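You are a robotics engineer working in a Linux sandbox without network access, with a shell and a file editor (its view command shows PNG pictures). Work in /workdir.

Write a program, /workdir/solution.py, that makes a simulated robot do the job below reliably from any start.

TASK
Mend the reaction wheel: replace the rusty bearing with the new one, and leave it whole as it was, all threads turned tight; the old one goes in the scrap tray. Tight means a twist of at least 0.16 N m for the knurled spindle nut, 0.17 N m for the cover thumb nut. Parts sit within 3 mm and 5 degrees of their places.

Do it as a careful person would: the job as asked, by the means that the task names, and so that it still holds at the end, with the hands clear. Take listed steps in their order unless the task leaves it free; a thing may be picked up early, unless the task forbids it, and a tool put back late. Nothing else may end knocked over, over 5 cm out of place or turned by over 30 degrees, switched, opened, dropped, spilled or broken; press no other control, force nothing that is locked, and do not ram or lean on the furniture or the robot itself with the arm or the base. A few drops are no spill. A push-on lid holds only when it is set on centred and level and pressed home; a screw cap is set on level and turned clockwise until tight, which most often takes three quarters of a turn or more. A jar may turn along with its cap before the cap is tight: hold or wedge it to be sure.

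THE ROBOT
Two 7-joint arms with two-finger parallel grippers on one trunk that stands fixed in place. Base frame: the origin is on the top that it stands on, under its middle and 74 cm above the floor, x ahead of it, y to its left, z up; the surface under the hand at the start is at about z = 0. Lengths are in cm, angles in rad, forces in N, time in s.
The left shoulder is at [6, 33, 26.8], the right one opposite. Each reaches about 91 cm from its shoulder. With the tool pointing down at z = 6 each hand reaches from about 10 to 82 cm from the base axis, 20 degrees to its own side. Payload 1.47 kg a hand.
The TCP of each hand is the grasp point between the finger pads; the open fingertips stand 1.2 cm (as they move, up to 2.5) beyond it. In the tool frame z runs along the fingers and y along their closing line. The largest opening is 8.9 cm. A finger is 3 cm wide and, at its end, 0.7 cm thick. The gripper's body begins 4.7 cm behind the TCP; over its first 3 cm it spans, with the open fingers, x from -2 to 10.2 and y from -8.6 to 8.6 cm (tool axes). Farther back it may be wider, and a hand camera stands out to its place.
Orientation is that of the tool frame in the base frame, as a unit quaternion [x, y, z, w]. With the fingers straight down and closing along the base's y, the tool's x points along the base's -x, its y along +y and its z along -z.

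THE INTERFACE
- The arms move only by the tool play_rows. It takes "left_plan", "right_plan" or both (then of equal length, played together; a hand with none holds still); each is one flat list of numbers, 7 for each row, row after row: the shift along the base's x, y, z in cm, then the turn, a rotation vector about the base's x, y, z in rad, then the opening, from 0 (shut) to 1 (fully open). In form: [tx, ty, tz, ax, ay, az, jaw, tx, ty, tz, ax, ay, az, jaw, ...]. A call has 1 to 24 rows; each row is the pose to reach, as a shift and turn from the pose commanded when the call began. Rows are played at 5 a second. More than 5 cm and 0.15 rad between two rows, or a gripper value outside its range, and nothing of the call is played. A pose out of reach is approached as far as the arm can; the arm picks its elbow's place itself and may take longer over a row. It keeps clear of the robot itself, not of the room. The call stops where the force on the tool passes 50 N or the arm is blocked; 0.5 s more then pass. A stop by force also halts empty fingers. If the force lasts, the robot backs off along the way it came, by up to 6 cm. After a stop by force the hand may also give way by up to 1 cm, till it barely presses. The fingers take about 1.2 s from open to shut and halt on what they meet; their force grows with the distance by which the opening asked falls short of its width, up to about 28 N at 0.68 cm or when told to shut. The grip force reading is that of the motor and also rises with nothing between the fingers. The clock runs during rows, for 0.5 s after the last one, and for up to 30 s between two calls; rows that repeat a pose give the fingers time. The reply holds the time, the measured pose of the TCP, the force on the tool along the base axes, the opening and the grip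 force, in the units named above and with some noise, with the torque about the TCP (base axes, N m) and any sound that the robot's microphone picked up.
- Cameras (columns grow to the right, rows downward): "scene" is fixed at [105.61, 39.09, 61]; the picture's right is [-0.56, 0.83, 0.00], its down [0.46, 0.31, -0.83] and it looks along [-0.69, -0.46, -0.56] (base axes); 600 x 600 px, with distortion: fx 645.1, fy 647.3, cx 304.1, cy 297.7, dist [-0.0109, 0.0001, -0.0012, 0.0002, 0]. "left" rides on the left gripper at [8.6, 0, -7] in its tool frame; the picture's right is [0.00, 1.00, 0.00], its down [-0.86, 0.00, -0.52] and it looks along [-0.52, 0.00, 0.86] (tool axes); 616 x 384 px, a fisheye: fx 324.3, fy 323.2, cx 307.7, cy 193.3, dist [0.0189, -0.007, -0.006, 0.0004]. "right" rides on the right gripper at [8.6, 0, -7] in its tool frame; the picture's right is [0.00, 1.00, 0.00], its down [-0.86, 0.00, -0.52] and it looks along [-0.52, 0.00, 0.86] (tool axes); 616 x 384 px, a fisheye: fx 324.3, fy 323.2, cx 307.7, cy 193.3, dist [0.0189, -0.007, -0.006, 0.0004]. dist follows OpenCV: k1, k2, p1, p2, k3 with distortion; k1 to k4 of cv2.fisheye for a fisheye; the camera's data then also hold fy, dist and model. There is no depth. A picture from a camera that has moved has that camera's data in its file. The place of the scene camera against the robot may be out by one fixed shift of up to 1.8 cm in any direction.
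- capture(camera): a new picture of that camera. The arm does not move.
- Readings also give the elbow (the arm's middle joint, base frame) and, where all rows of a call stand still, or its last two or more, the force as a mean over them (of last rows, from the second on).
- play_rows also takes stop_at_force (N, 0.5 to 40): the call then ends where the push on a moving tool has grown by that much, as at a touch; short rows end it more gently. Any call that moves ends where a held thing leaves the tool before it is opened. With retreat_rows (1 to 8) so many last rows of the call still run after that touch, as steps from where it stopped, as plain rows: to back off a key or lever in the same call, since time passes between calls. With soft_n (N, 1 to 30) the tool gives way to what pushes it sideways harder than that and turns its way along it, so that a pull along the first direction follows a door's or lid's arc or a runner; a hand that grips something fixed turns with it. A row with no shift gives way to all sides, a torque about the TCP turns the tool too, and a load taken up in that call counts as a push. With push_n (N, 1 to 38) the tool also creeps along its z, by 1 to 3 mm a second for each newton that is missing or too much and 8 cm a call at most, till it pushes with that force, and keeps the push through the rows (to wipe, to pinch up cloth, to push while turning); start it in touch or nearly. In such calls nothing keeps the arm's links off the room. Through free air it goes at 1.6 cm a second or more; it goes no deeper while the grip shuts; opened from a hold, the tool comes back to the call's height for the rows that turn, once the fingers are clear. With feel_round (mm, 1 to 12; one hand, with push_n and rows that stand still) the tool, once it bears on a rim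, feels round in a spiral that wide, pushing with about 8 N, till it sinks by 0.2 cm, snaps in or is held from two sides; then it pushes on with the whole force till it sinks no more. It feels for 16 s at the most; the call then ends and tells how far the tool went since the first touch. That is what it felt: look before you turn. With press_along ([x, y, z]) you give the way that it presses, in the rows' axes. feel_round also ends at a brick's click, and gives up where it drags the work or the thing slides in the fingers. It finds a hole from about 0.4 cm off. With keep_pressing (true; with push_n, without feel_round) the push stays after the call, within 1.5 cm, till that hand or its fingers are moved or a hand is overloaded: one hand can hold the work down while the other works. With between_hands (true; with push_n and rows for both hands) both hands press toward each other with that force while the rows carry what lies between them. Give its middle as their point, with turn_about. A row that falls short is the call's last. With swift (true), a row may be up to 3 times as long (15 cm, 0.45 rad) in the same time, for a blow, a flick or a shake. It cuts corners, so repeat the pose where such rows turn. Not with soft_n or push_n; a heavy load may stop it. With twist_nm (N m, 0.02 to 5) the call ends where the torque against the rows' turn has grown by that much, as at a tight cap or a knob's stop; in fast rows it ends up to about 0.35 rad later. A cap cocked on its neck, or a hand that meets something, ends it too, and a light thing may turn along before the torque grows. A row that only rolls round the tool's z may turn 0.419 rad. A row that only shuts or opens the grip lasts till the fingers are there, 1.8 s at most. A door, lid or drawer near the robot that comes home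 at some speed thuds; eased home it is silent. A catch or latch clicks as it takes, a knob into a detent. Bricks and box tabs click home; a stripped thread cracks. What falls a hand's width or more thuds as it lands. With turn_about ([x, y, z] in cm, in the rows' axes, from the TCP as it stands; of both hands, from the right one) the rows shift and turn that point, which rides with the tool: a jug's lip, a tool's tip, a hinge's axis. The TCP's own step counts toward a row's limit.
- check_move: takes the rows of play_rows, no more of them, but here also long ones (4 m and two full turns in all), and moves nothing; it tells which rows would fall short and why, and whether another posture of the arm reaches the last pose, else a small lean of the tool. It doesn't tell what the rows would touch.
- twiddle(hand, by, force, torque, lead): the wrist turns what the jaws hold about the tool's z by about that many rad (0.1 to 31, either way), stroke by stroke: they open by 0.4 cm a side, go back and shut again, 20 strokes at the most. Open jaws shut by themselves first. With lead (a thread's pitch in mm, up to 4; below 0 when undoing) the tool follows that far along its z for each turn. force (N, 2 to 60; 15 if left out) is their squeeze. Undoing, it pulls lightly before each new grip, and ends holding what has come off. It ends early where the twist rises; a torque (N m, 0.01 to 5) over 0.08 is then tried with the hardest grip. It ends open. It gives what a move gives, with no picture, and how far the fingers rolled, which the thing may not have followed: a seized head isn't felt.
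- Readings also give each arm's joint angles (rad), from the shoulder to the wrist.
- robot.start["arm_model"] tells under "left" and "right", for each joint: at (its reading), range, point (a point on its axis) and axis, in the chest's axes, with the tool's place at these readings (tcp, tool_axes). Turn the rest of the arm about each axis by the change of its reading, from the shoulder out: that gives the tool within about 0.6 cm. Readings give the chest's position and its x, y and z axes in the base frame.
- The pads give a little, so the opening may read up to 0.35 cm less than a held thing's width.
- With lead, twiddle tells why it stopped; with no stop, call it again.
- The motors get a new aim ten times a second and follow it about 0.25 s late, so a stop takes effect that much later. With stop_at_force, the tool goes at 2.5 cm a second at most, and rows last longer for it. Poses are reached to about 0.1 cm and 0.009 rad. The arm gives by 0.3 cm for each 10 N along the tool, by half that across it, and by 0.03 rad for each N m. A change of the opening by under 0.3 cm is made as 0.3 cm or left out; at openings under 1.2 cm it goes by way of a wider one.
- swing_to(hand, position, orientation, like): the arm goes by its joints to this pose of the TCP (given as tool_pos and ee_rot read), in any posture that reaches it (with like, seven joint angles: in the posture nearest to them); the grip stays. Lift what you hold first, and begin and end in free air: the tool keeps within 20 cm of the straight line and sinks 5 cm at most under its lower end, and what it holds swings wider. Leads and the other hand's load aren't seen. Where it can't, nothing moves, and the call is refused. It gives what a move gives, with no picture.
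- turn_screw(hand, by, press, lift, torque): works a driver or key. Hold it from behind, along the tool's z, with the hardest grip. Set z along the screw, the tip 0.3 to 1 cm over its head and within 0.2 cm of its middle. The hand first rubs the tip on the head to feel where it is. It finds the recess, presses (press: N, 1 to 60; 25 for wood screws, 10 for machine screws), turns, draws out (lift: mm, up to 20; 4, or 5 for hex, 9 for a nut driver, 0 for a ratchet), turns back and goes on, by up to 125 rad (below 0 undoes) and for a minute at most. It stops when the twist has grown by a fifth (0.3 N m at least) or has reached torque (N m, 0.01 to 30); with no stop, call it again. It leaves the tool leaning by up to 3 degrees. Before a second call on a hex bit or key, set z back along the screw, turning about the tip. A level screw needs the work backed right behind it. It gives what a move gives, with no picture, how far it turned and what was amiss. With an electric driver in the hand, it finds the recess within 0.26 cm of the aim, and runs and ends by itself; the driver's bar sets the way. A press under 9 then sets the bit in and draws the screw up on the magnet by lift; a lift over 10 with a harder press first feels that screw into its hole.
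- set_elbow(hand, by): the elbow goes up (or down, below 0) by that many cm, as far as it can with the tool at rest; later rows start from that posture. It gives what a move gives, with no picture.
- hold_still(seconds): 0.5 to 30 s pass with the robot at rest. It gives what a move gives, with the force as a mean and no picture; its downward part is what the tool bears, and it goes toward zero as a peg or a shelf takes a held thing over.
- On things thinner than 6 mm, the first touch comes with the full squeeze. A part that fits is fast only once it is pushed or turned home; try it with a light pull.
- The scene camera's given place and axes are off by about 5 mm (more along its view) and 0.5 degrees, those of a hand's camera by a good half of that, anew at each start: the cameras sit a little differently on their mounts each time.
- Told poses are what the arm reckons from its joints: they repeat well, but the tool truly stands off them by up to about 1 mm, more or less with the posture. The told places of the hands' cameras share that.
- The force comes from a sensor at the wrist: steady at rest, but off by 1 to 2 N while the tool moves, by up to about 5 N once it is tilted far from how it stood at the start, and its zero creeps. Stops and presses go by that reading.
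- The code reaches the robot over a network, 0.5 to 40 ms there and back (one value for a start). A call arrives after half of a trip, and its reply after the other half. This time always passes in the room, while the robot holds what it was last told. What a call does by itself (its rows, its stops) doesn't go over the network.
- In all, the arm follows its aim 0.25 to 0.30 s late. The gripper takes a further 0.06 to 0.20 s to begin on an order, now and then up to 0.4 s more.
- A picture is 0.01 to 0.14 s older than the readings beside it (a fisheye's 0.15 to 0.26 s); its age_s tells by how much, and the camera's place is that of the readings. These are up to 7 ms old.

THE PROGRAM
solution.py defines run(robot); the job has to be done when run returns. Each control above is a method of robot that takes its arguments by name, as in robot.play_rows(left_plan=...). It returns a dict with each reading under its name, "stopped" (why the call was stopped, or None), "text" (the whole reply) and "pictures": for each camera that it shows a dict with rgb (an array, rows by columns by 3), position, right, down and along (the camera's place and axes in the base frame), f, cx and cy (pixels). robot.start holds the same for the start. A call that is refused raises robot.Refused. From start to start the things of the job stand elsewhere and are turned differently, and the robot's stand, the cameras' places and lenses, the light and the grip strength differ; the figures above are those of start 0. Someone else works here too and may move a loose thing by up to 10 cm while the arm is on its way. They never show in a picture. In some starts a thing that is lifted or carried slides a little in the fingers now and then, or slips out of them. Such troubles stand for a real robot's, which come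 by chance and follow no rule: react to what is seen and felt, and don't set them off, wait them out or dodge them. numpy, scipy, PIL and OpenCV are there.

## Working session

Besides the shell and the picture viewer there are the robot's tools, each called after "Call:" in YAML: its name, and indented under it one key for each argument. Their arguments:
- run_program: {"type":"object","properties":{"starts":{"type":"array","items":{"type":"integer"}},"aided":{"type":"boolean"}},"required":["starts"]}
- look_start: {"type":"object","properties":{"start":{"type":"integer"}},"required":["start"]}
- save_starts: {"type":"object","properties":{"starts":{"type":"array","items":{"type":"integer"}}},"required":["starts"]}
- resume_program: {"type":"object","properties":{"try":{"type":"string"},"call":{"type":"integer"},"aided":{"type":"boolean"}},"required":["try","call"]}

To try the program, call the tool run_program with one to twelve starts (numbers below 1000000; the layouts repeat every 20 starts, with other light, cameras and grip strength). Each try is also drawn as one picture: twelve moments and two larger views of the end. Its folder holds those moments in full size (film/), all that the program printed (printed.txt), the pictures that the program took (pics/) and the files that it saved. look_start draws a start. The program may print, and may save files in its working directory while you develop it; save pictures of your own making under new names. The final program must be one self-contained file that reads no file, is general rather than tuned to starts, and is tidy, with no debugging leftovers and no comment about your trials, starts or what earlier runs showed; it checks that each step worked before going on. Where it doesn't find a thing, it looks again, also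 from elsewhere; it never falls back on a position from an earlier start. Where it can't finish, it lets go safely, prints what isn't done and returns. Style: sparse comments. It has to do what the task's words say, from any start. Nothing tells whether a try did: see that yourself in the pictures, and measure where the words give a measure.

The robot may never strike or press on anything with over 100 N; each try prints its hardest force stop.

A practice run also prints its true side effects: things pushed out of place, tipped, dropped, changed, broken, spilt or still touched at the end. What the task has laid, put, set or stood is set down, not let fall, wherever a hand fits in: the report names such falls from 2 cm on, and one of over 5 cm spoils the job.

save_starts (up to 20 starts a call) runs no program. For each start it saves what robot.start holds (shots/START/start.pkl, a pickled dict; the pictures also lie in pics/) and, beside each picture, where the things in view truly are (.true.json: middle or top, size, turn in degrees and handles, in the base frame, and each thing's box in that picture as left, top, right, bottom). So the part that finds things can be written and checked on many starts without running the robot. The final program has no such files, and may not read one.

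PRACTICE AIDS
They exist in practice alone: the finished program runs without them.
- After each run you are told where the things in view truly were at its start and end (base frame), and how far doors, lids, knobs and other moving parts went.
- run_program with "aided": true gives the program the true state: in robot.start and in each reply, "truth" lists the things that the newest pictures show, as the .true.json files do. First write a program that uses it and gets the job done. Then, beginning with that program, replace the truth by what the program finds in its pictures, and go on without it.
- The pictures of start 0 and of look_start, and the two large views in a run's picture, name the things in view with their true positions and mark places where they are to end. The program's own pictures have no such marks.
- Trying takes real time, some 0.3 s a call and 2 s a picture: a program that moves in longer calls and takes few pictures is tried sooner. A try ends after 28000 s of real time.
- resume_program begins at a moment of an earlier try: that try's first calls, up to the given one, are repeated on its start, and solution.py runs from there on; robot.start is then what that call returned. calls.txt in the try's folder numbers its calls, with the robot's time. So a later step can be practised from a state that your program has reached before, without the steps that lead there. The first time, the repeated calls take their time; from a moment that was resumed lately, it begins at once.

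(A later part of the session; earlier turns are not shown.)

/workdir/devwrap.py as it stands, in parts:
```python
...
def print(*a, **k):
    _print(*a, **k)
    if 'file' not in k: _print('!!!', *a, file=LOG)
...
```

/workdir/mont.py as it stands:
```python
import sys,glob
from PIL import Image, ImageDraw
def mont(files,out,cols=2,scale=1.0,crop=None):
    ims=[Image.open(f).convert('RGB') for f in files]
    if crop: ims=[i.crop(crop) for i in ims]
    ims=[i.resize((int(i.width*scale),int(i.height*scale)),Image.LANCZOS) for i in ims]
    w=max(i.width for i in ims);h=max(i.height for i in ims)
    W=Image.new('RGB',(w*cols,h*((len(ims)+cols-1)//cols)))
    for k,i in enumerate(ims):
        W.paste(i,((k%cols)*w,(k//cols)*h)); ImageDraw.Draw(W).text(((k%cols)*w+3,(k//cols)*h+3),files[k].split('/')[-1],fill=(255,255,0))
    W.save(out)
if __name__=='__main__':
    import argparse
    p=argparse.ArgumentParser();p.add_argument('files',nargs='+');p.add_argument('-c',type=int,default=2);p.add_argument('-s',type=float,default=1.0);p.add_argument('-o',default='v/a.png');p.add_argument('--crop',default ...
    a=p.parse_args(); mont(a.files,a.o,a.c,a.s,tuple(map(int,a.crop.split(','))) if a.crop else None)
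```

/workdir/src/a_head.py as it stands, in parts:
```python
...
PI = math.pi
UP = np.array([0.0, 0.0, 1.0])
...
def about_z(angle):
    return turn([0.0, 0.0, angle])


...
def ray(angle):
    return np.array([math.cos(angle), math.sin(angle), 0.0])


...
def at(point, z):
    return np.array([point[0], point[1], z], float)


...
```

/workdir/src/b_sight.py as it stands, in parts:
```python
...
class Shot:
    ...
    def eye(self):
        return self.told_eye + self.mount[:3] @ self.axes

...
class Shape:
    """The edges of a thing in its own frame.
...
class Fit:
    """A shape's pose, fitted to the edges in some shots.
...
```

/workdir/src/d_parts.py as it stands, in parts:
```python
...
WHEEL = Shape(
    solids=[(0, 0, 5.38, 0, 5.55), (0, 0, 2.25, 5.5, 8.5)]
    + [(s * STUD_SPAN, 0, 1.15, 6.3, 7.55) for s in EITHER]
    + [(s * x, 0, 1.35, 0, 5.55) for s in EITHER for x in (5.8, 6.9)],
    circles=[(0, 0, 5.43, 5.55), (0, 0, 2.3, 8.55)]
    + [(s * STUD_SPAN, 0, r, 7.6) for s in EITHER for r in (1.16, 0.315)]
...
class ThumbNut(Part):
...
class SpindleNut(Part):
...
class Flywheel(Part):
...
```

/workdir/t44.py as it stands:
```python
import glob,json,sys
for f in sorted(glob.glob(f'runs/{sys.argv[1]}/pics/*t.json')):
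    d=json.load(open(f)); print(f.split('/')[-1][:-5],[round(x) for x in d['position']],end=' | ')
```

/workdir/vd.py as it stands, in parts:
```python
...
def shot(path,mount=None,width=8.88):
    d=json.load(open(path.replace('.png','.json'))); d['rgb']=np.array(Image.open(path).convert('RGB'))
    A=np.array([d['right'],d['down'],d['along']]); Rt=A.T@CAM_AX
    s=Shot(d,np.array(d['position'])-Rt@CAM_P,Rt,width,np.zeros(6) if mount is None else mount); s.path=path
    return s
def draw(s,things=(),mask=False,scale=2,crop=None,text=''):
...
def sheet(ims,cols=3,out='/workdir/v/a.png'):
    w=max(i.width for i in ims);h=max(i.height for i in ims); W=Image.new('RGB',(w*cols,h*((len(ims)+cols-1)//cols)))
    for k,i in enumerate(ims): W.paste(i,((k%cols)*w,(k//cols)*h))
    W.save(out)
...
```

```bash
cd /workdir; A=runs/050_start417/pics; B=runs/050_start414/pics; python3 mont.py $A/406_left.png $A/424_left.png $A/481_left.png $A/491_left.png $B/289_left.png $B/304_left.png $B/321_left.png $B/332_left.png -c 2 -s 0.9; sed -n 395,480p runs/050_start417/calls.txt | awk '{printf "%s:%s:%s ", $1,$2,$4}'
```

```text
395:666.1:check_move 396:666.1:check_move 397:666.2:check_move 398:666.2:check_move 399:666.3:check_move 400:666.3:check_move 401:666.3:check_move 402:666.4:check_move 403:666.4:check_move 404:666.5:check_move 405:666.5:check_move 406:666.5:check_move 407:666.6:check_move 408:666.6:check_move 409:666.7:check_move 410:666.7:check_move 411:666.8:check_move 412:666.8:check_move 413:666.9:check_move 414:666.9:check_move 415:667.0:check_move 416:667.0:check_move 417:667.0:check_move 418:667.1:check_move 419:667.1:check_move 420:667.1:check_move 421:667.2:check_move 422:667.2:check_move 423:667.3:check_move 424:667.3:check_move 425:667.4:check_move 426:667.4:check_move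 427:669.0:check_move 428:671.1:play_rows 429:672.2:hold_still 430:672.2:capture 431:672.3:check_move 432:674.5:play_rows 433:675.5:hold_still 434:675.5:capture 435:675.6:check_move 436:677.8:play_rows 437:678.8:hold_still 438:678.9:capture 439:683.9:check_move 440:684.0:check_move 441:687.4:play_rows 442:688.6:play_rows 443:689.6:hold_still 444:689.7:capture 445:691.8:play_rows 446:693.8:play_rows 447:695.6:play_rows 448:696.6:play_rows 449:696.9:check_move 450:696.9:check_move 451:699.1:play_rows 452:700.2:hold_still 453:700.2:capture 454:701.3:play_rows 455:703.3:play_rows 456:705.1:play_rows 457:706.3:play_rows 458:708.3:play_rows 459:709.3:hold_still 460:709.4:capture 461:710.5:check_move 462:710.5:check_move 463:712.1:play_rows 464:713.1:play_rows 465:714.1:hold_still 466:714.1:capture 467:716.2:play_rows 468:718.2:play_rows 469:720.4:play_rows 470:721.4:play_rows 471:721.4:check_move 472:721.7:check_move 473:727.1:play_rows 474:728.1:hold_still 475:728.1:capture 476:729.2:play_rows 477:730.2:play_rows 478:733.3:play_rows 479:734.3:play_rows 480:736.3:play_rows 
```

View /workdir/v/a.png

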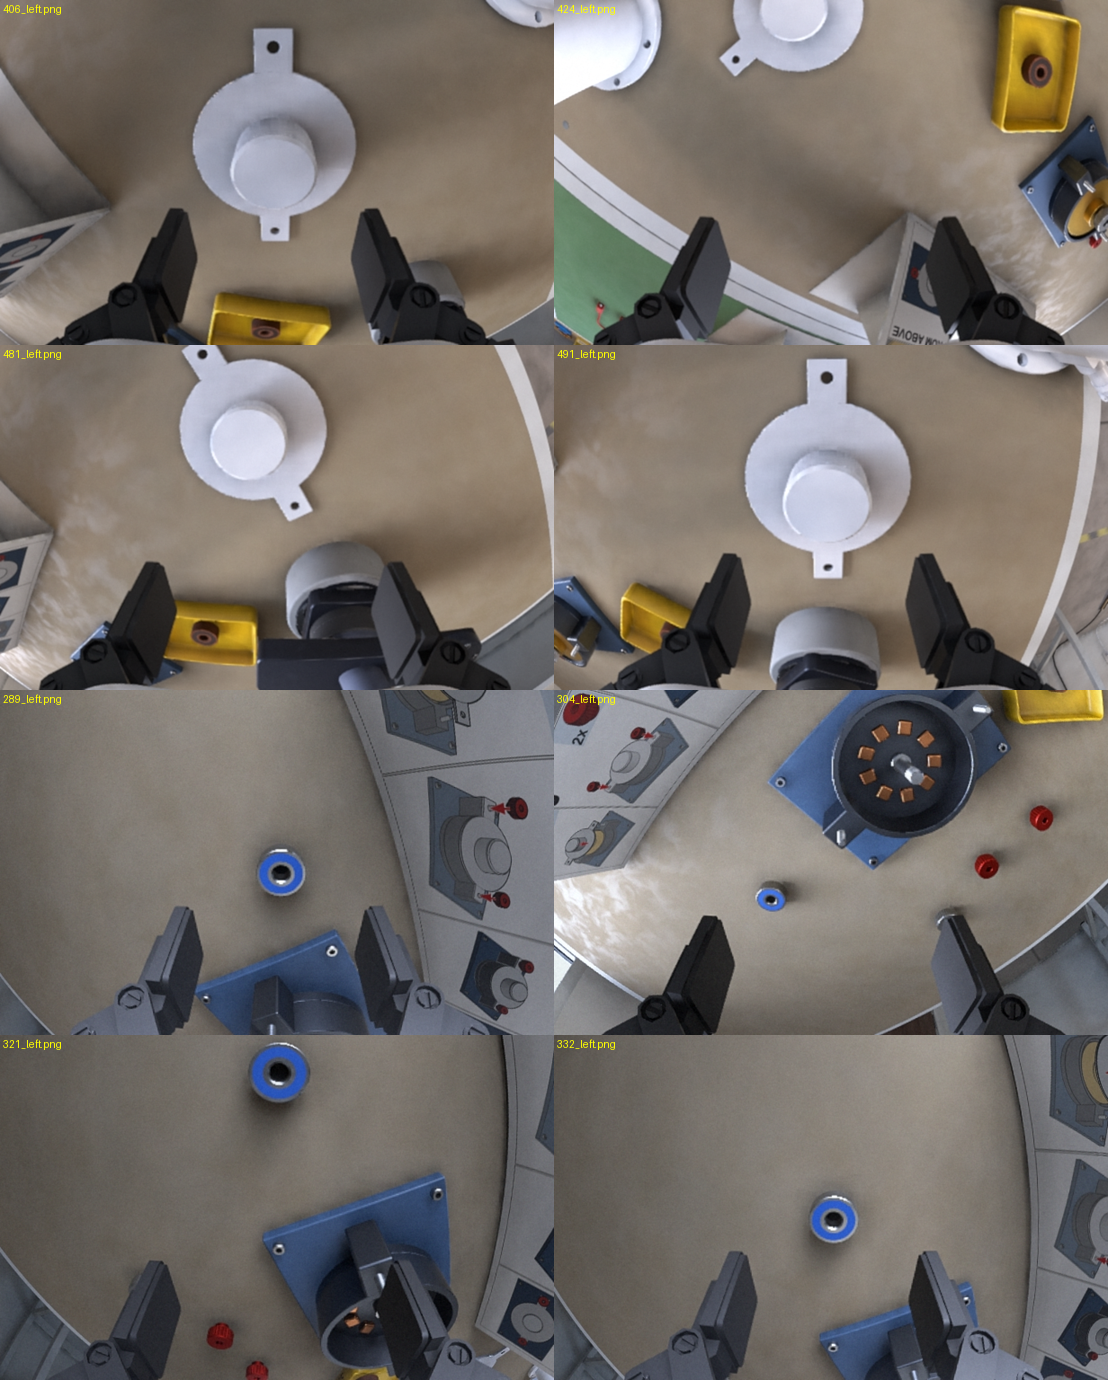

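Call:
run_program:
  starts: [421,432,404,405,406,407,408,409,410,411]

```text
start 421: the program ran to its end; ended at 1182 s after 560 calls; force stops 0; side effects: none; picture: runs/051_start421/film.png
truly, at the start (base frame, cm): new bearing middle [54.2, 34.7, 0.7], turned 31.0 degrees; domed wheel cover middle [29.6, 20.6, 6.9], turned -135.0 degrees; cover thumb nut middle [34.4, 25.5, 6.6], turned -135.0 degrees; cover thumb nut middle [24.7, 15.8, 6.6], turned -135.0 degrees; scrap top [14.6, -3.8, 0.4], turned -162.0 degrees; leaflet middle [52.5, 10.0, 13.3], turned -127.0 degrees; wiring chart middle [70.1, -19.9, 13.3], turned 45.0 degrees; scrap tray middle [14.6, -3.8, 1.3], turned -162.0 degrees
truly, at the end (base frame, cm): domed wheel cover middle [29.6, 20.7, 6.9], turned -135.0 degrees; cover thumb nut middle [34.4, 25.5, 6.6], turned -52.0 degrees; cover thumb nut middle [24.7, 15.8, 6.6], turned 63.0 degrees; rusty bearing middle [14.5, -3.6, 1.1], turned -165.0 degrees; scrap top [14.6, -3.8, 0.4], turned -162.0 degrees
the thumb nut does not come off
The wheel is mended and the rusty bearing lies in the tray.

start 432: the program ran to its end; ended at 1024 s after 515 calls; force stops 0; side effects: none; picture: runs/051_start432/film.png
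truly, at the start (base frame, cm): new bearing middle [61.8, 9.1, 0.7], turned 6.0 degrees; domed wheel cover middle [45.5, 3.7, 6.9], turned -180.0 degrees; cover thumb nut middle [52.3, 3.7, 6.6], turned -180.0 degrees; cover thumb nut middle [38.7, 3.7, 6.6], turned -180.0 degrees; scrap top [18.4, -8.6, 0.4], turned -159.0 degrees; leaflet middle [55.3, -16.4, 13.3], turned 178.0 degrees; scrap tray middle [18.4, -8.6, 1.3], turned -159.0 degrees
truly, at the end (base frame, cm): domed wheel cover middle [45.5, 3.6, 6.9], turned 180.0 degrees; cover thumb nut middle [52.3, 3.7, 6.6], turned -79.0 degrees; cover thumb nut middle [38.7, 3.7, 6.6], turned -77.0 degrees; rusty bearing middle [18.5, -8.3, 1.1], turned 145.0 degrees; scrap top [18.4, -8.6, 0.4], turned -159.0 degrees; wiring chart middle [45.5, -53.6, 13.3], turned 0.0 degrees
The wheel is mended and the rusty bearing lies in the tray.

start 404: the program ran to its end; ended at 1009 s after 509 calls; force stops 0; side effects: none; picture: runs/051_start404/film.png
truly, at the start (base frame, cm): new bearing middle [35.6, 26.0, 0.7], turned -25.0 degrees; domed wheel cover middle [29.6, 13.6, 6.9], turned -135.0 degrees; cover thumb nut middle [34.4, 18.4, 6.6], turned -135.0 degrees; cover thumb nut middle [24.7, 8.8, 6.6], turned -135.0 degrees; scrap top [17.0, -7.5, 0.4], turned -158.0 degrees; leaflet middle [51.5, 1.9, 13.3], turned -137.0 degrees; scrap tray middle [17.0, -7.5, 1.3], turned -158.0 degrees
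truly, at the end (base frame, cm): domed wheel cover middle [29.6, 13.6, 6.9], turned -135.0 degrees; cover thumb nut middle [34.4, 18.4, 6.6], turned -28.0 degrees; cover thumb nut middle [24.7, 8.8, 6.6], turned -22.0 degrees; rusty bearing middle [16.9, -7.6, 1.1], turned -171.0 degrees; scrap top [17.0, -7.5, 0.4], turned -158.0 degrees
The wheel is mended and the rusty bearing lies in the tray.

start 405: the program ran to its end; ended at 1032 s after 551 calls; force stops 0; side effects: none; picture: runs/051_start405/film.png
truly, at the start (base frame, cm): new bearing middle [36.8, 18.9, 0.7], turned -25.0 degrees; domed wheel cover middle [26.3, 15.5, 6.9], turned -90.0 degrees; cover thumb nut middle [26.3, 22.3, 6.6], turned -90.0 degrees; cover thumb nut middle [26.3, 8.7, 6.6], turned -90.0 degrees; scrap top [23.4, -18.5, 0.4], turned -62.0 degrees; leaflet middle [54.5, 20.7, 13.3], turned -94.0 degrees
truly, at the end (base frame, cm): domed wheel cover middle [26.3, 15.5, 6.9], turned -90.0 degrees; cover thumb nut middle [26.3, 22.3, 6.6], turned 14.0 degrees; cover thumb nut middle [26.3, 8.7, 6.6], turned 42.0 degrees; rusty bearing middle [23.4, -18.5, 1.1], turned 172.0 degrees; scrap top [23.4, -18.5, 0.4], turned -62.0 degrees
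the fingers missed the thumb nut
The wheel is mended and the rusty bearing lies in the tray.

start 406: the program ran to its end; ended at 1038 s after 541 calls; force stops 0; side effects: none; picture: runs/051_start406/film.png
truly, at the start (base frame, cm): new bearing middle [47.2, 33.7, 0.7], turned 105.0 degrees; domed wheel cover middle [33.1, 17.1, 6.9], turned -135.0 degrees; cover thumb nut middle [37.9, 21.9, 6.6], turned -135.0 degrees; cover thumb nut middle [28.3, 12.3, 6.6], turned -135.0 degrees; scrap top [20.6, -3.9, 0.4], turned -75.0 degrees; leaflet middle [45.9, -7.7, 13.3], turned -133.0 degrees; scrap tray middle [20.6, -3.9, 1.3], turned -75.0 degrees
truly, at the end (base frame, cm): domed wheel cover middle [33.1, 17.1, 6.9], turned -135.0 degrees; cover thumb nut middle [37.9, 21.9, 6.6], turned -32.0 degrees; cover thumb nut middle [28.3, 12.3, 6.6], turned -43.0 degrees; rusty bearing middle [20.7, -3.8, 1.1], turned -105.0 degrees; scrap top [20.6, -3.9, 0.4], turned -75.0 degrees
the fingers missed the new bearing
The wheel is mended and the rusty bearing lies in the tray.

start 407: the program ran to its end; ended at 1477 s after 986 calls; force stops 0; side effects: none; picture: runs/051_start407/film.png
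truly, at the start (base frame, cm): new bearing middle [20.0, -13.2, 0.7], turned -2.0 degrees; domed wheel cover middle [8.7, -10.5, 6.9], turned 90.0 degrees; cover thumb nut middle [8.7, -17.3, 6.6], turned 90.0 degrees; cover thumb nut middle [8.7, -3.7, 6.6], turned 90.0 degrees; scrap top [11.4, 12.7, 0.4], turned -145.0 degrees; scrap tray middle [11.4, 12.7, 1.3], turned -145.0 degrees
truly, at the end (base frame, cm): new bearing middle [8.7, -10.5, 3.7], turned 30.0 degrees; domed wheel cover middle [8.8, -10.5, 6.9], turned 90.0 degrees; cover thumb nut middle [8.7, -17.3, 6.6], turned 79.0 degrees; cover thumb nut middle [8.7, -3.7, 6.6], turned 108.0 degrees; rusty bearing middle [11.6, 12.7, 1.1], turned 159.0 degrees; scrap top [11.4, 12.8, 0.4], turned -145.0 degrees
the flywheel slipped out of the fingers
no clear way for the right arm to [12. 13. 13.]
no clear way for the right arm to [12. 13. 13.]
no way to get the hand there
the thumb nut slipped out of the fingers
no way to get the hand there
no way to get the hand there
no way to get the hand there
no way to get the hand there
no way to get the hand there
no way to get the hand there
no way to get the hand there
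no way to get the hand there
no way to get the hand there
The wheel is mended and the rusty bearing lies in the tray.

start 408: the program ran to its end; ended at 991 s after 525 calls; force stops 0; side effects: none; picture: runs/051_start408/film.png
truly, at the start (base frame, cm): new bearing middle [72.3, 11.2, 0.7], turned -71.0 degrees; domed wheel cover middle [55.5, 3.7, 6.9], turned -180.0 degrees; cover thumb nut middle [62.3, 3.7, 6.6], turned -180.0 degrees; cover thumb nut middle [48.7, 3.7, 6.6], turned -180.0 degrees; scrap top [33.2, 4.7, 0.4], turned 161.0 degrees; leaflet middle [65.6, -19.1, 13.3], turned -164.0 degrees; scrap tray middle [33.2, 4.7, 1.3], turned 161.0 degrees
truly, at the end (base frame, cm): domed wheel cover middle [55.5, 3.6, 6.9], turned -180.0 degrees; cover thumb nut middle [62.3, 3.7, 6.6], turned -80.0 degrees; cover thumb nut middle [48.7, 3.7, 6.6], turned -76.0 degrees; rusty bearing middle [33.1, 4.8, 1.1], turned 113.0 degrees; scrap top [33.2, 4.7, 0.4], turned 161.0 degrees; wiring chart middle [55.5, -53.6, 13.3], turned 0.0 degrees
The wheel is mended and the rusty bearing lies in the tray.

start 409: the program ran to its end; ended at 1012 s after 535 calls; force stops 0; side effects: none; picture: runs/051_start409/film.png
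truly, at the start (base frame, cm): new bearing middle [70.9, -1.9, 0.7], turned -11.0 degrees; domed wheel cover middle [55.5, 3.7, 6.9], turned -180.0 degrees; cover thumb nut middle [62.3, 3.7, 6.6], turned -180.0 degrees; cover thumb nut middle [48.7, 3.7, 6.6], turned -180.0 degrees; scrap top [29.5, -1.0, 0.4], turned -160.0 degrees; leaflet middle [60.1, -19.8, 13.3], turned 177.0 degrees; scrap tray middle [29.5, -1.0, 1.3], turned -160.0 degrees
truly, at the end (base frame, cm): domed wheel cover middle [55.5, 3.7, 6.9], turned 180.0 degrees; cover thumb nut middle [62.3, 3.7, 6.6], turned -80.0 degrees; cover thumb nut middle [48.7, 3.7, 6.6], turned -76.0 degrees; rusty bearing middle [29.4, -1.2, 1.1], turned 156.0 degrees; scrap top [29.5, -1.0, 0.4], turned -160.0 degrees; wiring chart middle [55.5, -53.6, 13.3], turned 0.0 degrees
The wheel is mended and the rusty bearing lies in the tray.

start 410: the program ran to its end; ended at 1422 s after 843 calls; force stops 0; side effects: none; picture: runs/051_start410/film.png
truly, at the start (base frame, cm): new bearing middle [28.5, 40.4, 0.7], turned 24.0 degrees; domed wheel cover middle [21.3, 10.5, 6.9], turned -90.0 degrees; cover thumb nut middle [21.3, 17.3, 6.6], turned -90.0 degrees; cover thumb nut middle [21.3, 3.7, 6.6], turned -90.0 degrees; scrap top [19.1, -22.6, 0.4], turned -78.0 degrees; leaflet middle [48.3, 5.5, 13.3], turned -81.0 degrees; wiring chart middle [78.6, 10.5, 13.3], turned 90.0 degrees
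truly, at the end (base frame, cm): domed wheel cover middle [21.3, 10.4, 6.9], turned -91.0 degrees; cover thumb nut middle [21.3, 17.3, 6.6], turned -44.0 degrees; cover thumb nut middle [21.3, 3.7, 6.6], turned -3.0 degrees; rusty bearing middle [18.9, -22.6, 1.1], turned 125.0 degrees; scrap top [19.1, -22.6, 0.4], turned -78.0 degrees
the rusty bearing slipped out of the fingers
the flywheel does not sit right
the flywheel does not sit right
the flywheel does not sit right
the flywheel does not sit right
the flywheel does not sit right
the flywheel does not sit right
the flywheel does not sit right
the flywheel does not sit right
the left arm met something
The wheel is mended and the rusty bearing lies in the tray.

start 411: the program ran to its end; ended at 1010 s after 630 calls; force stops 0; side effects: none; picture: runs/051_start411/film.png
truly, at the start (base frame, cm): new bearing middle [39.8, 27.7, 0.7], turned -130.0 degrees; domed wheel cover middle [29.6, 20.6, 6.9], turned -135.0 degrees; cover thumb nut middle [34.4, 25.5, 6.6], turned -135.0 degrees; cover thumb nut middle [24.7, 15.8, 6.6], turned -135.0 degrees; scrap top [17.3, 6.1, 0.4], turned -81.0 degrees; leaflet middle [44.3, 0.5, 13.3], turned -131.0 degrees; scrap tray middle [17.3, 6.1, 1.3], turned -81.0 degrees
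truly, at the end (base frame, cm): domed wheel cover middle [29.5, 20.7, 6.9], turned -135.0 degrees; cover thumb nut middle [34.4, 25.5, 6.6], turned -27.0 degrees; cover thumb nut middle [24.7, 15.8, 6.6], turned -25.0 degrees; rusty bearing middle [17.6, 6.1, 1.1], turned -106.0 degrees; scrap top [17.4, 6.0, 0.4], turned -81.0 degrees
the fingers missed the flywheel
The wheel is mended and the rusty bearing lies in the tray.
```

```bash
cd /workdir; cp solution.py good_050.py; rm -rf src_bak7; cp -r src src_bak7; python3 t44.py 051_start410
```

```text
000_left [34, 48, 36] | 000_right [38, 0, 37] | 004_left [29, 33, 43] | 007_right [25, -20, 43] | 010_left [40, 29, 43] | 012_right [37, -17, 43] | 016_left [37, 17, 43] | 018_right [40, -29, 43] | 021_left [25, 20, 43] | 024_right [29, -33, 43] | 030_left [13, 10, 41] | 035_left [20, 2, 41] | 039_left [30, 8, 41] | 044_left [24, 18, 41] | 049_left [24, 18, 20] | 053_left [29, 8, 23] | 058_left [20, 2, 20] | 062_left [12, 10, 23] | 110_left [26, -15, 14] | 118_left [26, -15, 17] | 159_left [35, -13, 14] | 166_left [35, -13, 17] | 183_left [52, 41, 14] | 190_left [52, 41, 17] | 228_left [33, -22, 13] | 235_left [33, -22, 17] | 258_left [41, 33, 15] | 266_left [41, 33, 18] | 294_right [12, -8, 25] | 298_right [24, -3, 25] | 303_right [25, -17, 25] | 308_right [28, -8, 17] | 312_right [24, 4, 17] | 316_right [12, -1, 17] | 323_right [17, 4, 17] | 333_right [29, -22, 18] | 344_right [29, -22, 15] | 356_left [24, 48, 17] | 374_left [26, 3, 19] | 387_left [26, 3, 20] | 393_left [41, 31, 18] | 403_left [26, 3, 21] | 413_left [26, 3, 22] | 417_left [30, 12, 23] | 421_left [16, 3, 23] | 428_left [13, 8, 25] | 432_left [26, 3, 25] | 436_left [26, 17, 25] | 438_left [26, 17, 25] | 442_left [30, 12, 23] | 447_left [16, 3, 23] |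 453_left [13, 8, 25] | 457_left [26, 3, 25] | 461_left [26, 17, 25] | 463_left [26, 17, 25] | 467_left [30, 12, 23] | 471_left [16, 3, 23] | 477_left [13, 8, 25] | 481_left [26, 3, 25] | 486_left [26, 17, 25] | 488_left [26, 17, 25] | 492_left [30, 12, 23] | 496_left [16, 3, 23] | 502_left [13, 8, 25] | 506_left [26, 3, 25] | 510_left [26, 17, 25] | 512_left [26, 17, 25] | 516_left [30, 12, 23] | 520_left [16, 3, 23] | 527_left [13, 8, 25] | 531_left [26, 3, 25] | 535_left [26, 17, 25] | 537_left [26, 17, 25] | 541_left [30, 12, 23] | 545_left [16, 3, 23] | 551_left [13, 8, 25] | 555_left [26, 3, 25] | 559_left [26, 17, 25] | 561_left [26, 17, 25] | 566_left [30, 12, 23] | 570_left [16, 3, 23] | 576_left [13, 8, 25] | 580_left [26, 3, 25] | 584_left [26, 17, 25] | 586_left [26, 17, 25] | 590_left [30, 12, 23] | 594_left [16, 3, 23] | 600_left [13, 8, 25] | 604_left [26, 3, 25] | 609_left [26, 17, 25] | 611_left [26, 17, 25] | 615_left [30, 12, 23] | 619_left [16, 3, 23] | 626_left [33, -22, 17] | 641_left [24, 18, 20] | 684_left [22, 2, 23] | 690_left [52, 41, 17] | 701_left [21, 2, 19] | 710_left [21, 2, 22] | 716_left [35, -13, 17] | 733_left [25, 25, 20] | 747_left [13, 13, 25] | 751_left [27, 11, 25] | 755_left [25, 25, 25] | 794_left [29, 14, 23] | 798_left [29, 20, 25] | 802_left [18, 9, 25] | 809_left [26, -15, 17] | 822_left [24, 12, 20] | 875_left [23, -5, 23] | 889_left [30, 17, 23] | 893_left [29, 20, 25] | 897_left [18, 9, 25] | 
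```

View /workdir/runs/051_start410/film.png

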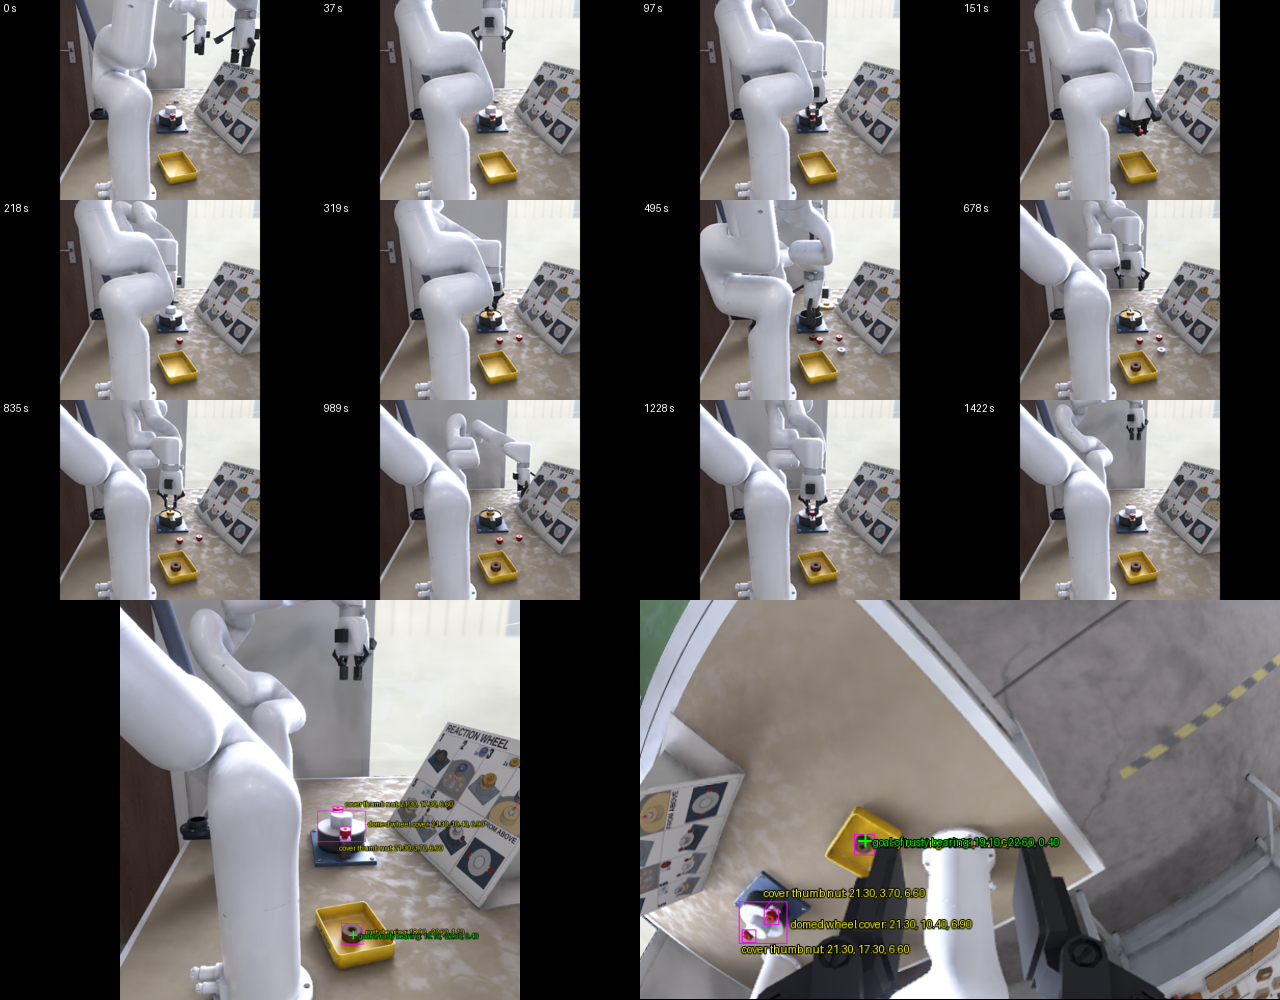

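```bash
cd /workdir; A=runs/051_start410/pics; python3 mont.py $A/413_left.png $A/417_left.png $A/421_left.png $A/428_left.png $A/794_left.png $A/889_left.png -c 2 -s 1.6 --crop 130,20,490,270; cat src/b_sight.py
```

```text
def finger_reach(width):
    """How far the fingertips stand beyond the TCP at this opening."""
    return 2.5 - 0.0165 * width ** 2


def sample(image, uv):
    """Bilinear look-up of an image at an array of pixel positions."""
    flat = uv.reshape(-1, 2).astype(np.float32)
    grid = np.resize(flat, (len(flat) // 1024 + 1, 1024, 2))
    out = cv2.remap(image, grid, None, cv2.INTER_LINEAR, borderMode=cv2.BORDER_REPLICATE)
    return out.reshape((-1,) + image.shape[2:])[:len(flat)].reshape(uv.shape[:-1] + image.shape[2:])


class Shot:
    """A hand camera picture. `mount` is that camera's shared pose correction (shift, turn)."""

    def __init__(self, picture, tool_place, tool_axes, width, mount):
        self.rgb = np.asarray(picture["rgb"])
        self.told_eye = np.array(picture["position"], float)
        self.axes = np.array([picture["right"], picture["down"], picture["along"]], float)
        self.focus = np.array([picture["f"], picture["fy"]])
        self.middle = np.array([picture["cx"], picture["cy"]])
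        self.dist = np.array(picture["dist"], float)
        self.tool_place, self.tool_axes, self.width, self.mount = tool_place, tool_axes, width, mount
        self.screen = None
        self.tone = cv2.GaussianBlur(np.log(self.rgb.astype(np.float32) + 15), (0, 0), 0.8)

    @property
    def eye(self):
        return self.told_eye + self.mount[:3] @ self.axes

    def project(self, points, mount=None):
        mount = self.mount if mount is None else mount
        q = ((points - self.told_eye) @ self.axes.T - mount[:3]) @ turn(mount[3:])
        off_axis = np.hypot(q[..., 0], q[..., 1]) + 1e-9
        angle = np.minimum(np.arctan2(off_axis, q[..., 2]), 1.4)
        bent = angle * np.polyval([*self.dist[::-1], 1.0], angle * angle)
        return self.middle + self.focus * q[..., :2] * (bent / off_axis)[..., None]

    def shows(self, points, uv):
        """Which points are inside the picture and not behind the fingers or the leaflet."""
        rows, cols = self.rgb.shape[:2]
        seen = (uv[..., 0] > 3) & (uv[..., 0] < cols - 4) & (uv[..., 1] > 3) & (uv[..., 1] < rows - 4)
        low = seen & (uv[..., 1] > 0.5 * rows)
        eye = (self.eye - self.tool_place) @ self.tool_axes
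        way = (points[low] - self.eye) @ self.tool_axes
        mirror = np.where(way[:, 1:2] < 0, [1, -1, 1], [1, 1, 1])
        eye, way = eye * mirror, way * mirror
        way[np.abs(way) < 1e-9] = 1e-9
        half, tip = self.width / 2, finger_reach(self.width)
        hidden = np.zeros(len(way), bool)
        for box in (((-1.6, half - 0.12, tip - 5.0), (1.6, half + 0.9, tip + 0.2)),
                    ((-1.7, half + 0.3, tip - 6.0), (1.7, half + 1.5, tip - 1.0)),
                    ((-2.0, half + 0.3, -8.0), (2.0, half + 2.2, tip - 4.0)),
                    ((-2.0, 1.2, -8.0), (2.0, 6.6, tip - 5.6))):
            ends = (np.array(box)[:, None] - eye) / way
            hidden |= ends.min(0).max(1) < np.minimum(ends.max(0).min(1), 1.0)
        seen[low] = ~hidden
        return seen & ~self.screen.hides(self.eye, points) if self.screen else seen

    def nearest_edges(self, uv, normals, reach):
        """Offset along each normal to the likeliest edge, and how clear that edge is (0 to 1)."""
        steps = np.arange(-reach - 1.5, reach + 1.6, 0.5)
        line = uv[:, None] + normals[:, None] * steps[:, None]
        side = normals[:, None, ::-1] * [1, -1]
        left, mid, right = (sample(self.tone, line + side * k) for k in (-1.2, 0, 1.2))
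        profile = (left + mid + right) / 3
        across = np.linalg.norm(profile[:, 4:] - profile[:, :-4], axis=2) / 2
        along = np.linalg.norm(left - right, axis=2)[:, 2:-2] / 2.4
        steps = steps[3:-3]
        before, here, after = across[:, :-2], across[:, 1:-1], across[:, 2:]
        clear = here ** 2 / (here ** 2 + 4 * along[:, 1:-1] ** 2 + 0.025 ** 2)
        merit = clear * here ** 0.4 * np.exp(-0.7 * (steps / reach) ** 2)
        merit[(here < before) | (here < after)] = 0
        pick = np.arange(len(uv)), merit.argmax(1)
        bend = np.minimum(before[pick] - 2 * here[pick] + after[pick], -1e-6)
        offset = steps[pick[1]] + np.clip(0.25 * (before[pick] - after[pick]) / bend, -0.25, 0.25)
        return offset, np.where(merit[pick] > 0, clear[pick], 0.0)


class Shape:
    """The edges of a thing in its own frame.

    solids: upright cylinders (x, y, radius, bottom, top); circles: (x, y, radius, z); lines: end pairs;
    flanks: whether the sides of the solids count as edges.
    """

    def __init__(self, solids=(), circles=(), lines=(), spacing=0.3, flanks=False):
        self.solids, self.circles, self.lines = list(solids), list(circles), list(lines)
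        self.spacing, self.flanks = spacing, flanks

    def line(self, a, b):
        a, b = np.array(a, float), np.array(b, float)
        count = max(2, round(norm(b - a) / self.spacing))
        share = (np.arange(count)[:, None] + 0.5) / count
        return a + (b - a) * share, np.tile((b - a) / norm(b - a), (count, 1))

    def circle(self, x, y, radius, z):
        angle = np.linspace(0, 2 * PI, int(np.clip(2 * PI * radius / self.spacing, 20, 72)), endpoint=False)
        cos, sin, nil = np.cos(angle), np.sin(angle), np.zeros_like(angle)
        return np.c_[x + radius * cos, y + radius * sin, nil + z], np.c_[-sin, cos, nil]

    def edges(self, eye):
        """Edge points and their directions, as far as the thing itself does not hide them."""
        pieces = [self.circle(*c) for c in self.circles] + [self.line(*ends) for ends in self.lines]
        for x, y, radius, bottom, top in self.solids * self.flanks:
            away = gap(eye, (x, y))
            for side in EITHER * (away > 3 * radius and top - bottom > 0.5):
                foot = (x, y, 0) + radius * ray(bearing_of(eye[:2] - (x, y)) + side * math.acos(radius / away))
                pieces.append(self.line(at(foot, bottom), at(foot, top)))
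        points, ways = (np.concatenate(column) for column in zip(*pieces))
        sight = eye - points
        sight[np.abs(sight) < 1e-9] = 1e-9
        free = np.ones(len(points), bool)
        for x, y, radius, bottom, top in self.solids:
            span = np.sort((np.array([bottom + 0.04, top - 0.04]) - points[:, 2:]) / sight[:, 2:], axis=1)
            start, end = np.maximum(span[:, 0], 0), span[:, 1]
            off, flat = points[:, :2] - (x, y), sight[:, :2]
            closest = np.clip(-(off * flat).sum(1) / (flat * flat).sum(1), start, end)
            free &= (end <= start) | (np.linalg.norm(off + flat * closest[:, None], axis=1) > radius - 0.02)
        return points[free], ways[free]


class Fit:
    """A shape's pose, fitted to the edges in some shots.

    leeway: how far the shift (3) and the turn (3) may stray from the guess; with 12 values the
    camera mount is fitted as well. `support` is the share of the visible edges that were found.
    """

    def __init__(self, shots, shape, place, axes, leeway, reaches=(5, 3, 2, 1.5)):
        self.guess = np.array(place, float), np.array(axes, float), shots[0].mount.copy()
        weight = 1 / np.maximum(leeway, 1e-4) ** 2
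        state = np.zeros(len(weight))
        self.support, self.count = 0.0, 0
        for reach in reaches:
            pieces = [self.measure(shot, shape, state, reach) for shot in shots]
            slope, offset, clear = (np.concatenate(column) for column in zip(*pieces))
            if len(offset) < 12:
                break
            step = np.zeros_like(state)
            for scale in np.maximum(np.array([0.6, 0.4, 0.25, 0.2, 0.2]) * reach, 0.45):
                trust = clear / (1 + ((offset - slope @ step) / scale) ** 2) ** 2 * 0.5
                step = np.linalg.solve(slope.T @ (slope * trust[:, None]) + np.diag(weight),
                                       slope.T @ (trust * offset) - weight * state)
            state += step
            self.support = float(np.mean(clear * (np.abs(offset - slope @ step) < 0.9)))
            self.count = len(offset)
        self.place, self.axes, self.mount = self.pose(state)
        self.yaw = bearing_of(self.axes[:, 0])
        self.tilt = math.acos(np.clip(self.axes[2, 2], -1, 1))

    def pose(self, state):
        place, axes, mount = self.guess
        return place + state[:3], turn(state[3:6]) @ axes, mount + state[6:] if len(state) > 6 else None

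    def measure(self, shot, shape, state, reach):
        place, axes, mount = self.pose(state)
        local, ways = shape.edges((shot.eye - place) @ axes)
        points = place + local @ axes.T
        uv = shot.project(points, mount)
        seen = shot.shows(points, uv)
        local, ways, points, uv = local[seen], ways[seen], points[seen], uv[seen]
        if not len(uv):
            return np.zeros((0, len(state))), np.zeros(0), np.zeros(0)
        normals = (shot.project(points + 0.01 * ways @ axes.T, mount) - uv)[:, ::-1] * [1, -1]
        normals /= np.linalg.norm(normals, axis=1, keepdims=True) + 1e-12
        slope = []
        for nudge in np.eye(len(state)) * 1e-4:
            place, axes, mount = self.pose(state + nudge)
            slope.append(((shot.project(place + local @ axes.T, mount) - uv) * normals).sum(1) / 1e-4)
        return (np.array(slope).T, *shot.nearest_edges(uv, normals, reach))
```

View /workdir/v/a.png

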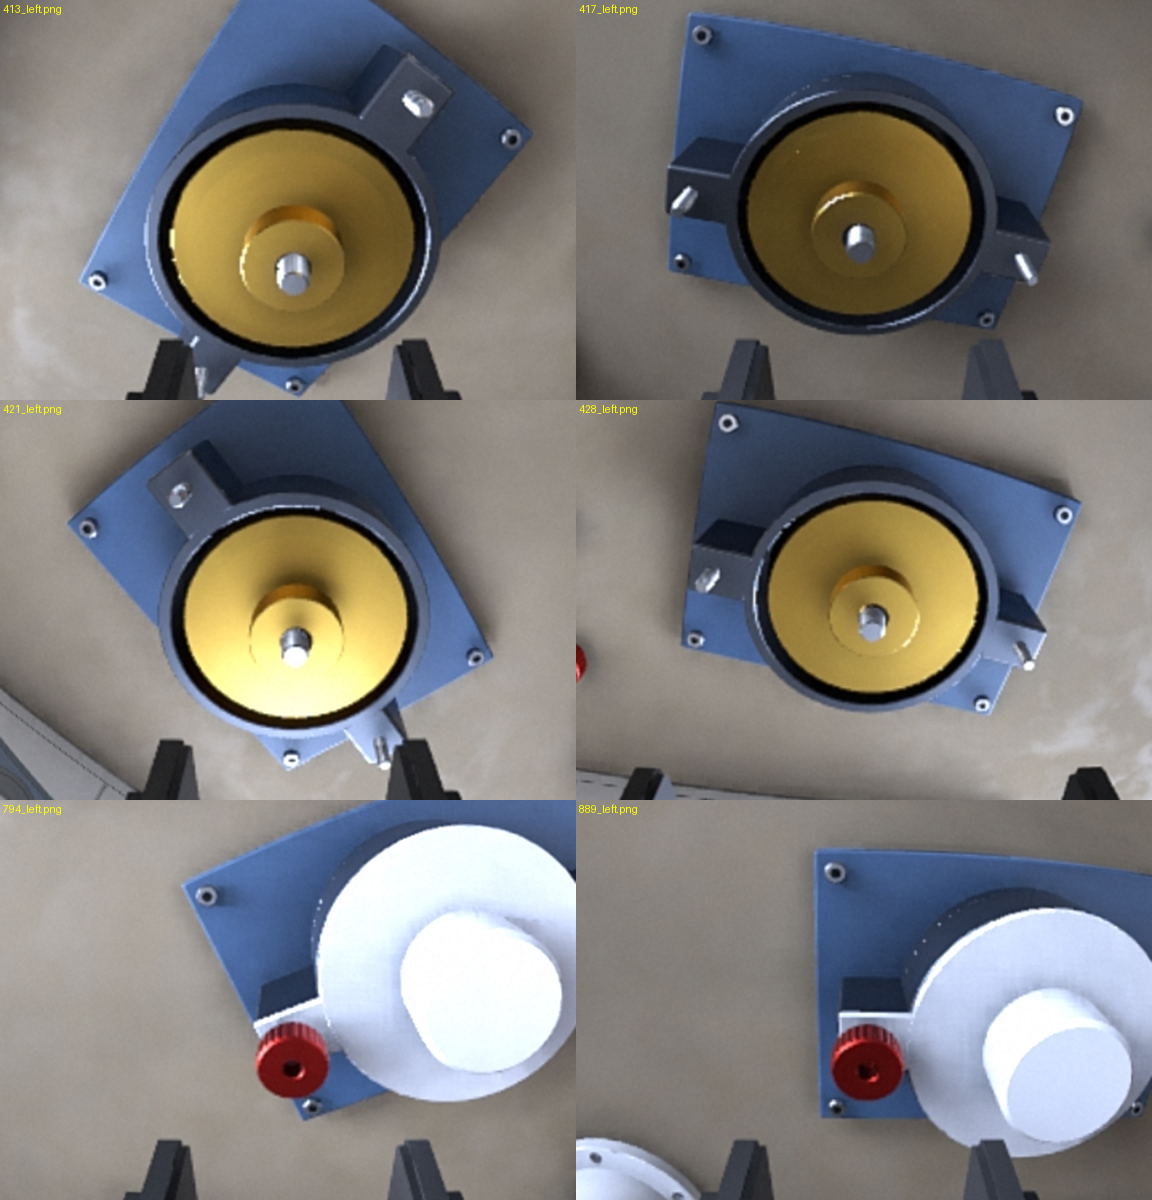

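```bash
cd /workdir; cat > t45.py <<'E'
from vd import *
A='runs/051_start410/pics/'
M=np.zeros(6)
S=lambda n,w=8.88: shot(A+f'{n:03d}_left.png',M,w)
cal=[S(n) for n in (30,35,39,44,49,53,58,62)]
w=np.array([21.3,10.5,0]); 
f=Fit(cal[:4],WHEEL,w,about_z(-PI/2),[1,1,.5,0,0,.1],(8,6,4,3,2)); print(f.place,f.yaw,f.support)
f=Fit(cal,WHEEL,at(f.place,0),about_z(f.yaw),[1,1,.01,0,0,.1]+[.3]*3+[.005]*3,(12,9,6,4,3,2,1.5)); print(f.place,f.yaw,f.support,f.mount)
M[:]=f.mount; W=at(f.place,0); ims=[]
for part,ns,seat,wd in ((Flywheel(),[413],W,4.8),(Flywheel(),[417,421],W,4.8),(Flywheel(),[442,447],W,8.88),(Flywheel(),[615,619],W,8.88),(SpindleNut(),[684],W,4),(ThumbNut(),[794],W-6.8*ray(f.yaw),3.5),(ThumbNut(),[798,802],W-6.8*ray(f.yaw),3.5),(ThumbNut(),[875],W+6.8*ray(f.yaw),3.5),(ThumbNut(),[889],W-6.8*ray(f.yaw),3.5)):
    sh=[S(n,wd) for n in ns]; seat=at(seat,part.seat_z)
    fits=[Fit(sh,part.shape,seat+z*UP,np.eye(3),[.06,.06,.2,0,0,0],(3,2,1.5)) for z in np.arange(0,part.entry_z-part.seat_z+.3,.3)]
    print(part.name,ns,[(round(g.support,2),round(g.place[2]-part.seat_z,2)) for g in fits[:5]])
    g=Fit(sh,part.shape,seat,np.eye(3),[.3,.3,.3,0,0,0],(4,3,2,1.5)); print('    free',round(g.support,2),g.place-seat)
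    ims.append(draw(sh[0],[(part.shape,fits[0].place,fits[0].axes)],scale=3,crop=520))
sheet(ims[:2]+ims[5:7],2)
plate=Shape([(0,0,5.38,0,5.2)],WHEEL.circles[-4:],WHEEL.lines)
for ns in ([49,53,58,62],[413,417,421],[794,798,802],[889,893,897]):
    g=Fit([S(n,5) for n in ns],plate,W,about_z(f.yaw),[.5,.5,.01,0,0,.05],(5,4,3,2,1.5)); print(ns,g.place-W,g.yaw-f.yaw,g.support)
E
python3 t45.py
```

```text
[20.97  10.42   0.119] -1.5721769761776208 0.28637441992759705
[21.165 10.366  0.   ] -1.5678128546204322 0.5193637609481812 [-0.238 -0.112 -0.063 -0.002 -0.002 -0.001]
flywheel [413] [(0.3, np.float64(0.09)), (0.39, np.float64(0.28)), (0.29, np.float64(0.77)), (0.32, np.float64(0.88)), (0.27, np.float64(1.15))]
    free 0.69 [-0.005  0.276 -0.051]
flywheel [417, 421] [(0.29, np.float64(0.02)), (0.3, np.float64(0.26)), (0.23, np.float64(0.61)), (0.27, np.float64(1.0)), (0.26, np.float64(1.02))]
    free 0.59 [-0.045  0.235 -0.001]
flywheel [442, 447] [(0.29, np.float64(0.03)), (0.28, np.float64(0.31)), (0.22, np.float64(0.61)), (0.27, np.float64(1.03)), (0.28, np.float64(1.05))]
    free 0.55 [-0.02   0.225  0.043]
flywheel [615, 619] [(0.42, np.float64(0.06)), (0.3, np.float64(0.23)), (0.22, np.float64(0.61)), (0.27, np.float64(1.0)), (0.28, np.float64(1.03))]
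    free 0.63 [-0.044  0.224 -0.005]
spindle nut [684] [(0.63, np.float64(0.12)), (0.58, np.float64(0.19)), (0.09, np.float64(0.58)), (0.06, np.float64(0.88)), (0.03, np.float64(1.19))]
    free 0.73 [0.06  0.115 0.001]
thumb nut [794] [(0.28, np.float64(-0.02)), (0.28, np.float64(0.21)), (0.1, np.float64(0.62)), (0.08, np.float64(0.91)), (0.1, np.float64(1.21))]
    free 0.64 [0.077 0.109 0.008]
thumb nut [798, 802] [(0.57, np.float64(0.01)), (0.52, np.float64(0.16)), (0.36, np.float64(0.31)), (0.06, np.float64(0.9)), (0.09, np.float64(1.24))]
    free 0.64 [ 0.005  0.081 -0.049]
thumb nut [875] [(0.51, np.float64(0.07)), (0.57, np.float64(0.16)), (0.06, np.float64(0.6)), (0.04, np.float64(0.9)), (0.04, np.float64(1.19))]
    free 0.66 [0.075 0.075 0.015]
thumb nut [889] [(0.28, np.float64(-0.05)), (0.21, np.float64(0.29)), (0.09, np.float64(0.61)), (0.13, np.float64(0.84)), (0.15, np.float64(1.15))]
    free 0.67 [ 0.026  0.14  -0.058]
[49, 53, 58, 62] [0.013 0.023 0.002] 0.0017414988422383981 0.5041555762290955
[413, 417, 421] [ 0.044  0.157 -0.001] -0.008061461590772145 0.4571945071220398
[794, 798, 802] [-0.011  0.033  0.   ] 0.0037158359209710223 0.44430801272392273
[889, 893, 897] [-0.009  0.088 -0.   ] 0.005769746049691493 0.4575709402561188
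```

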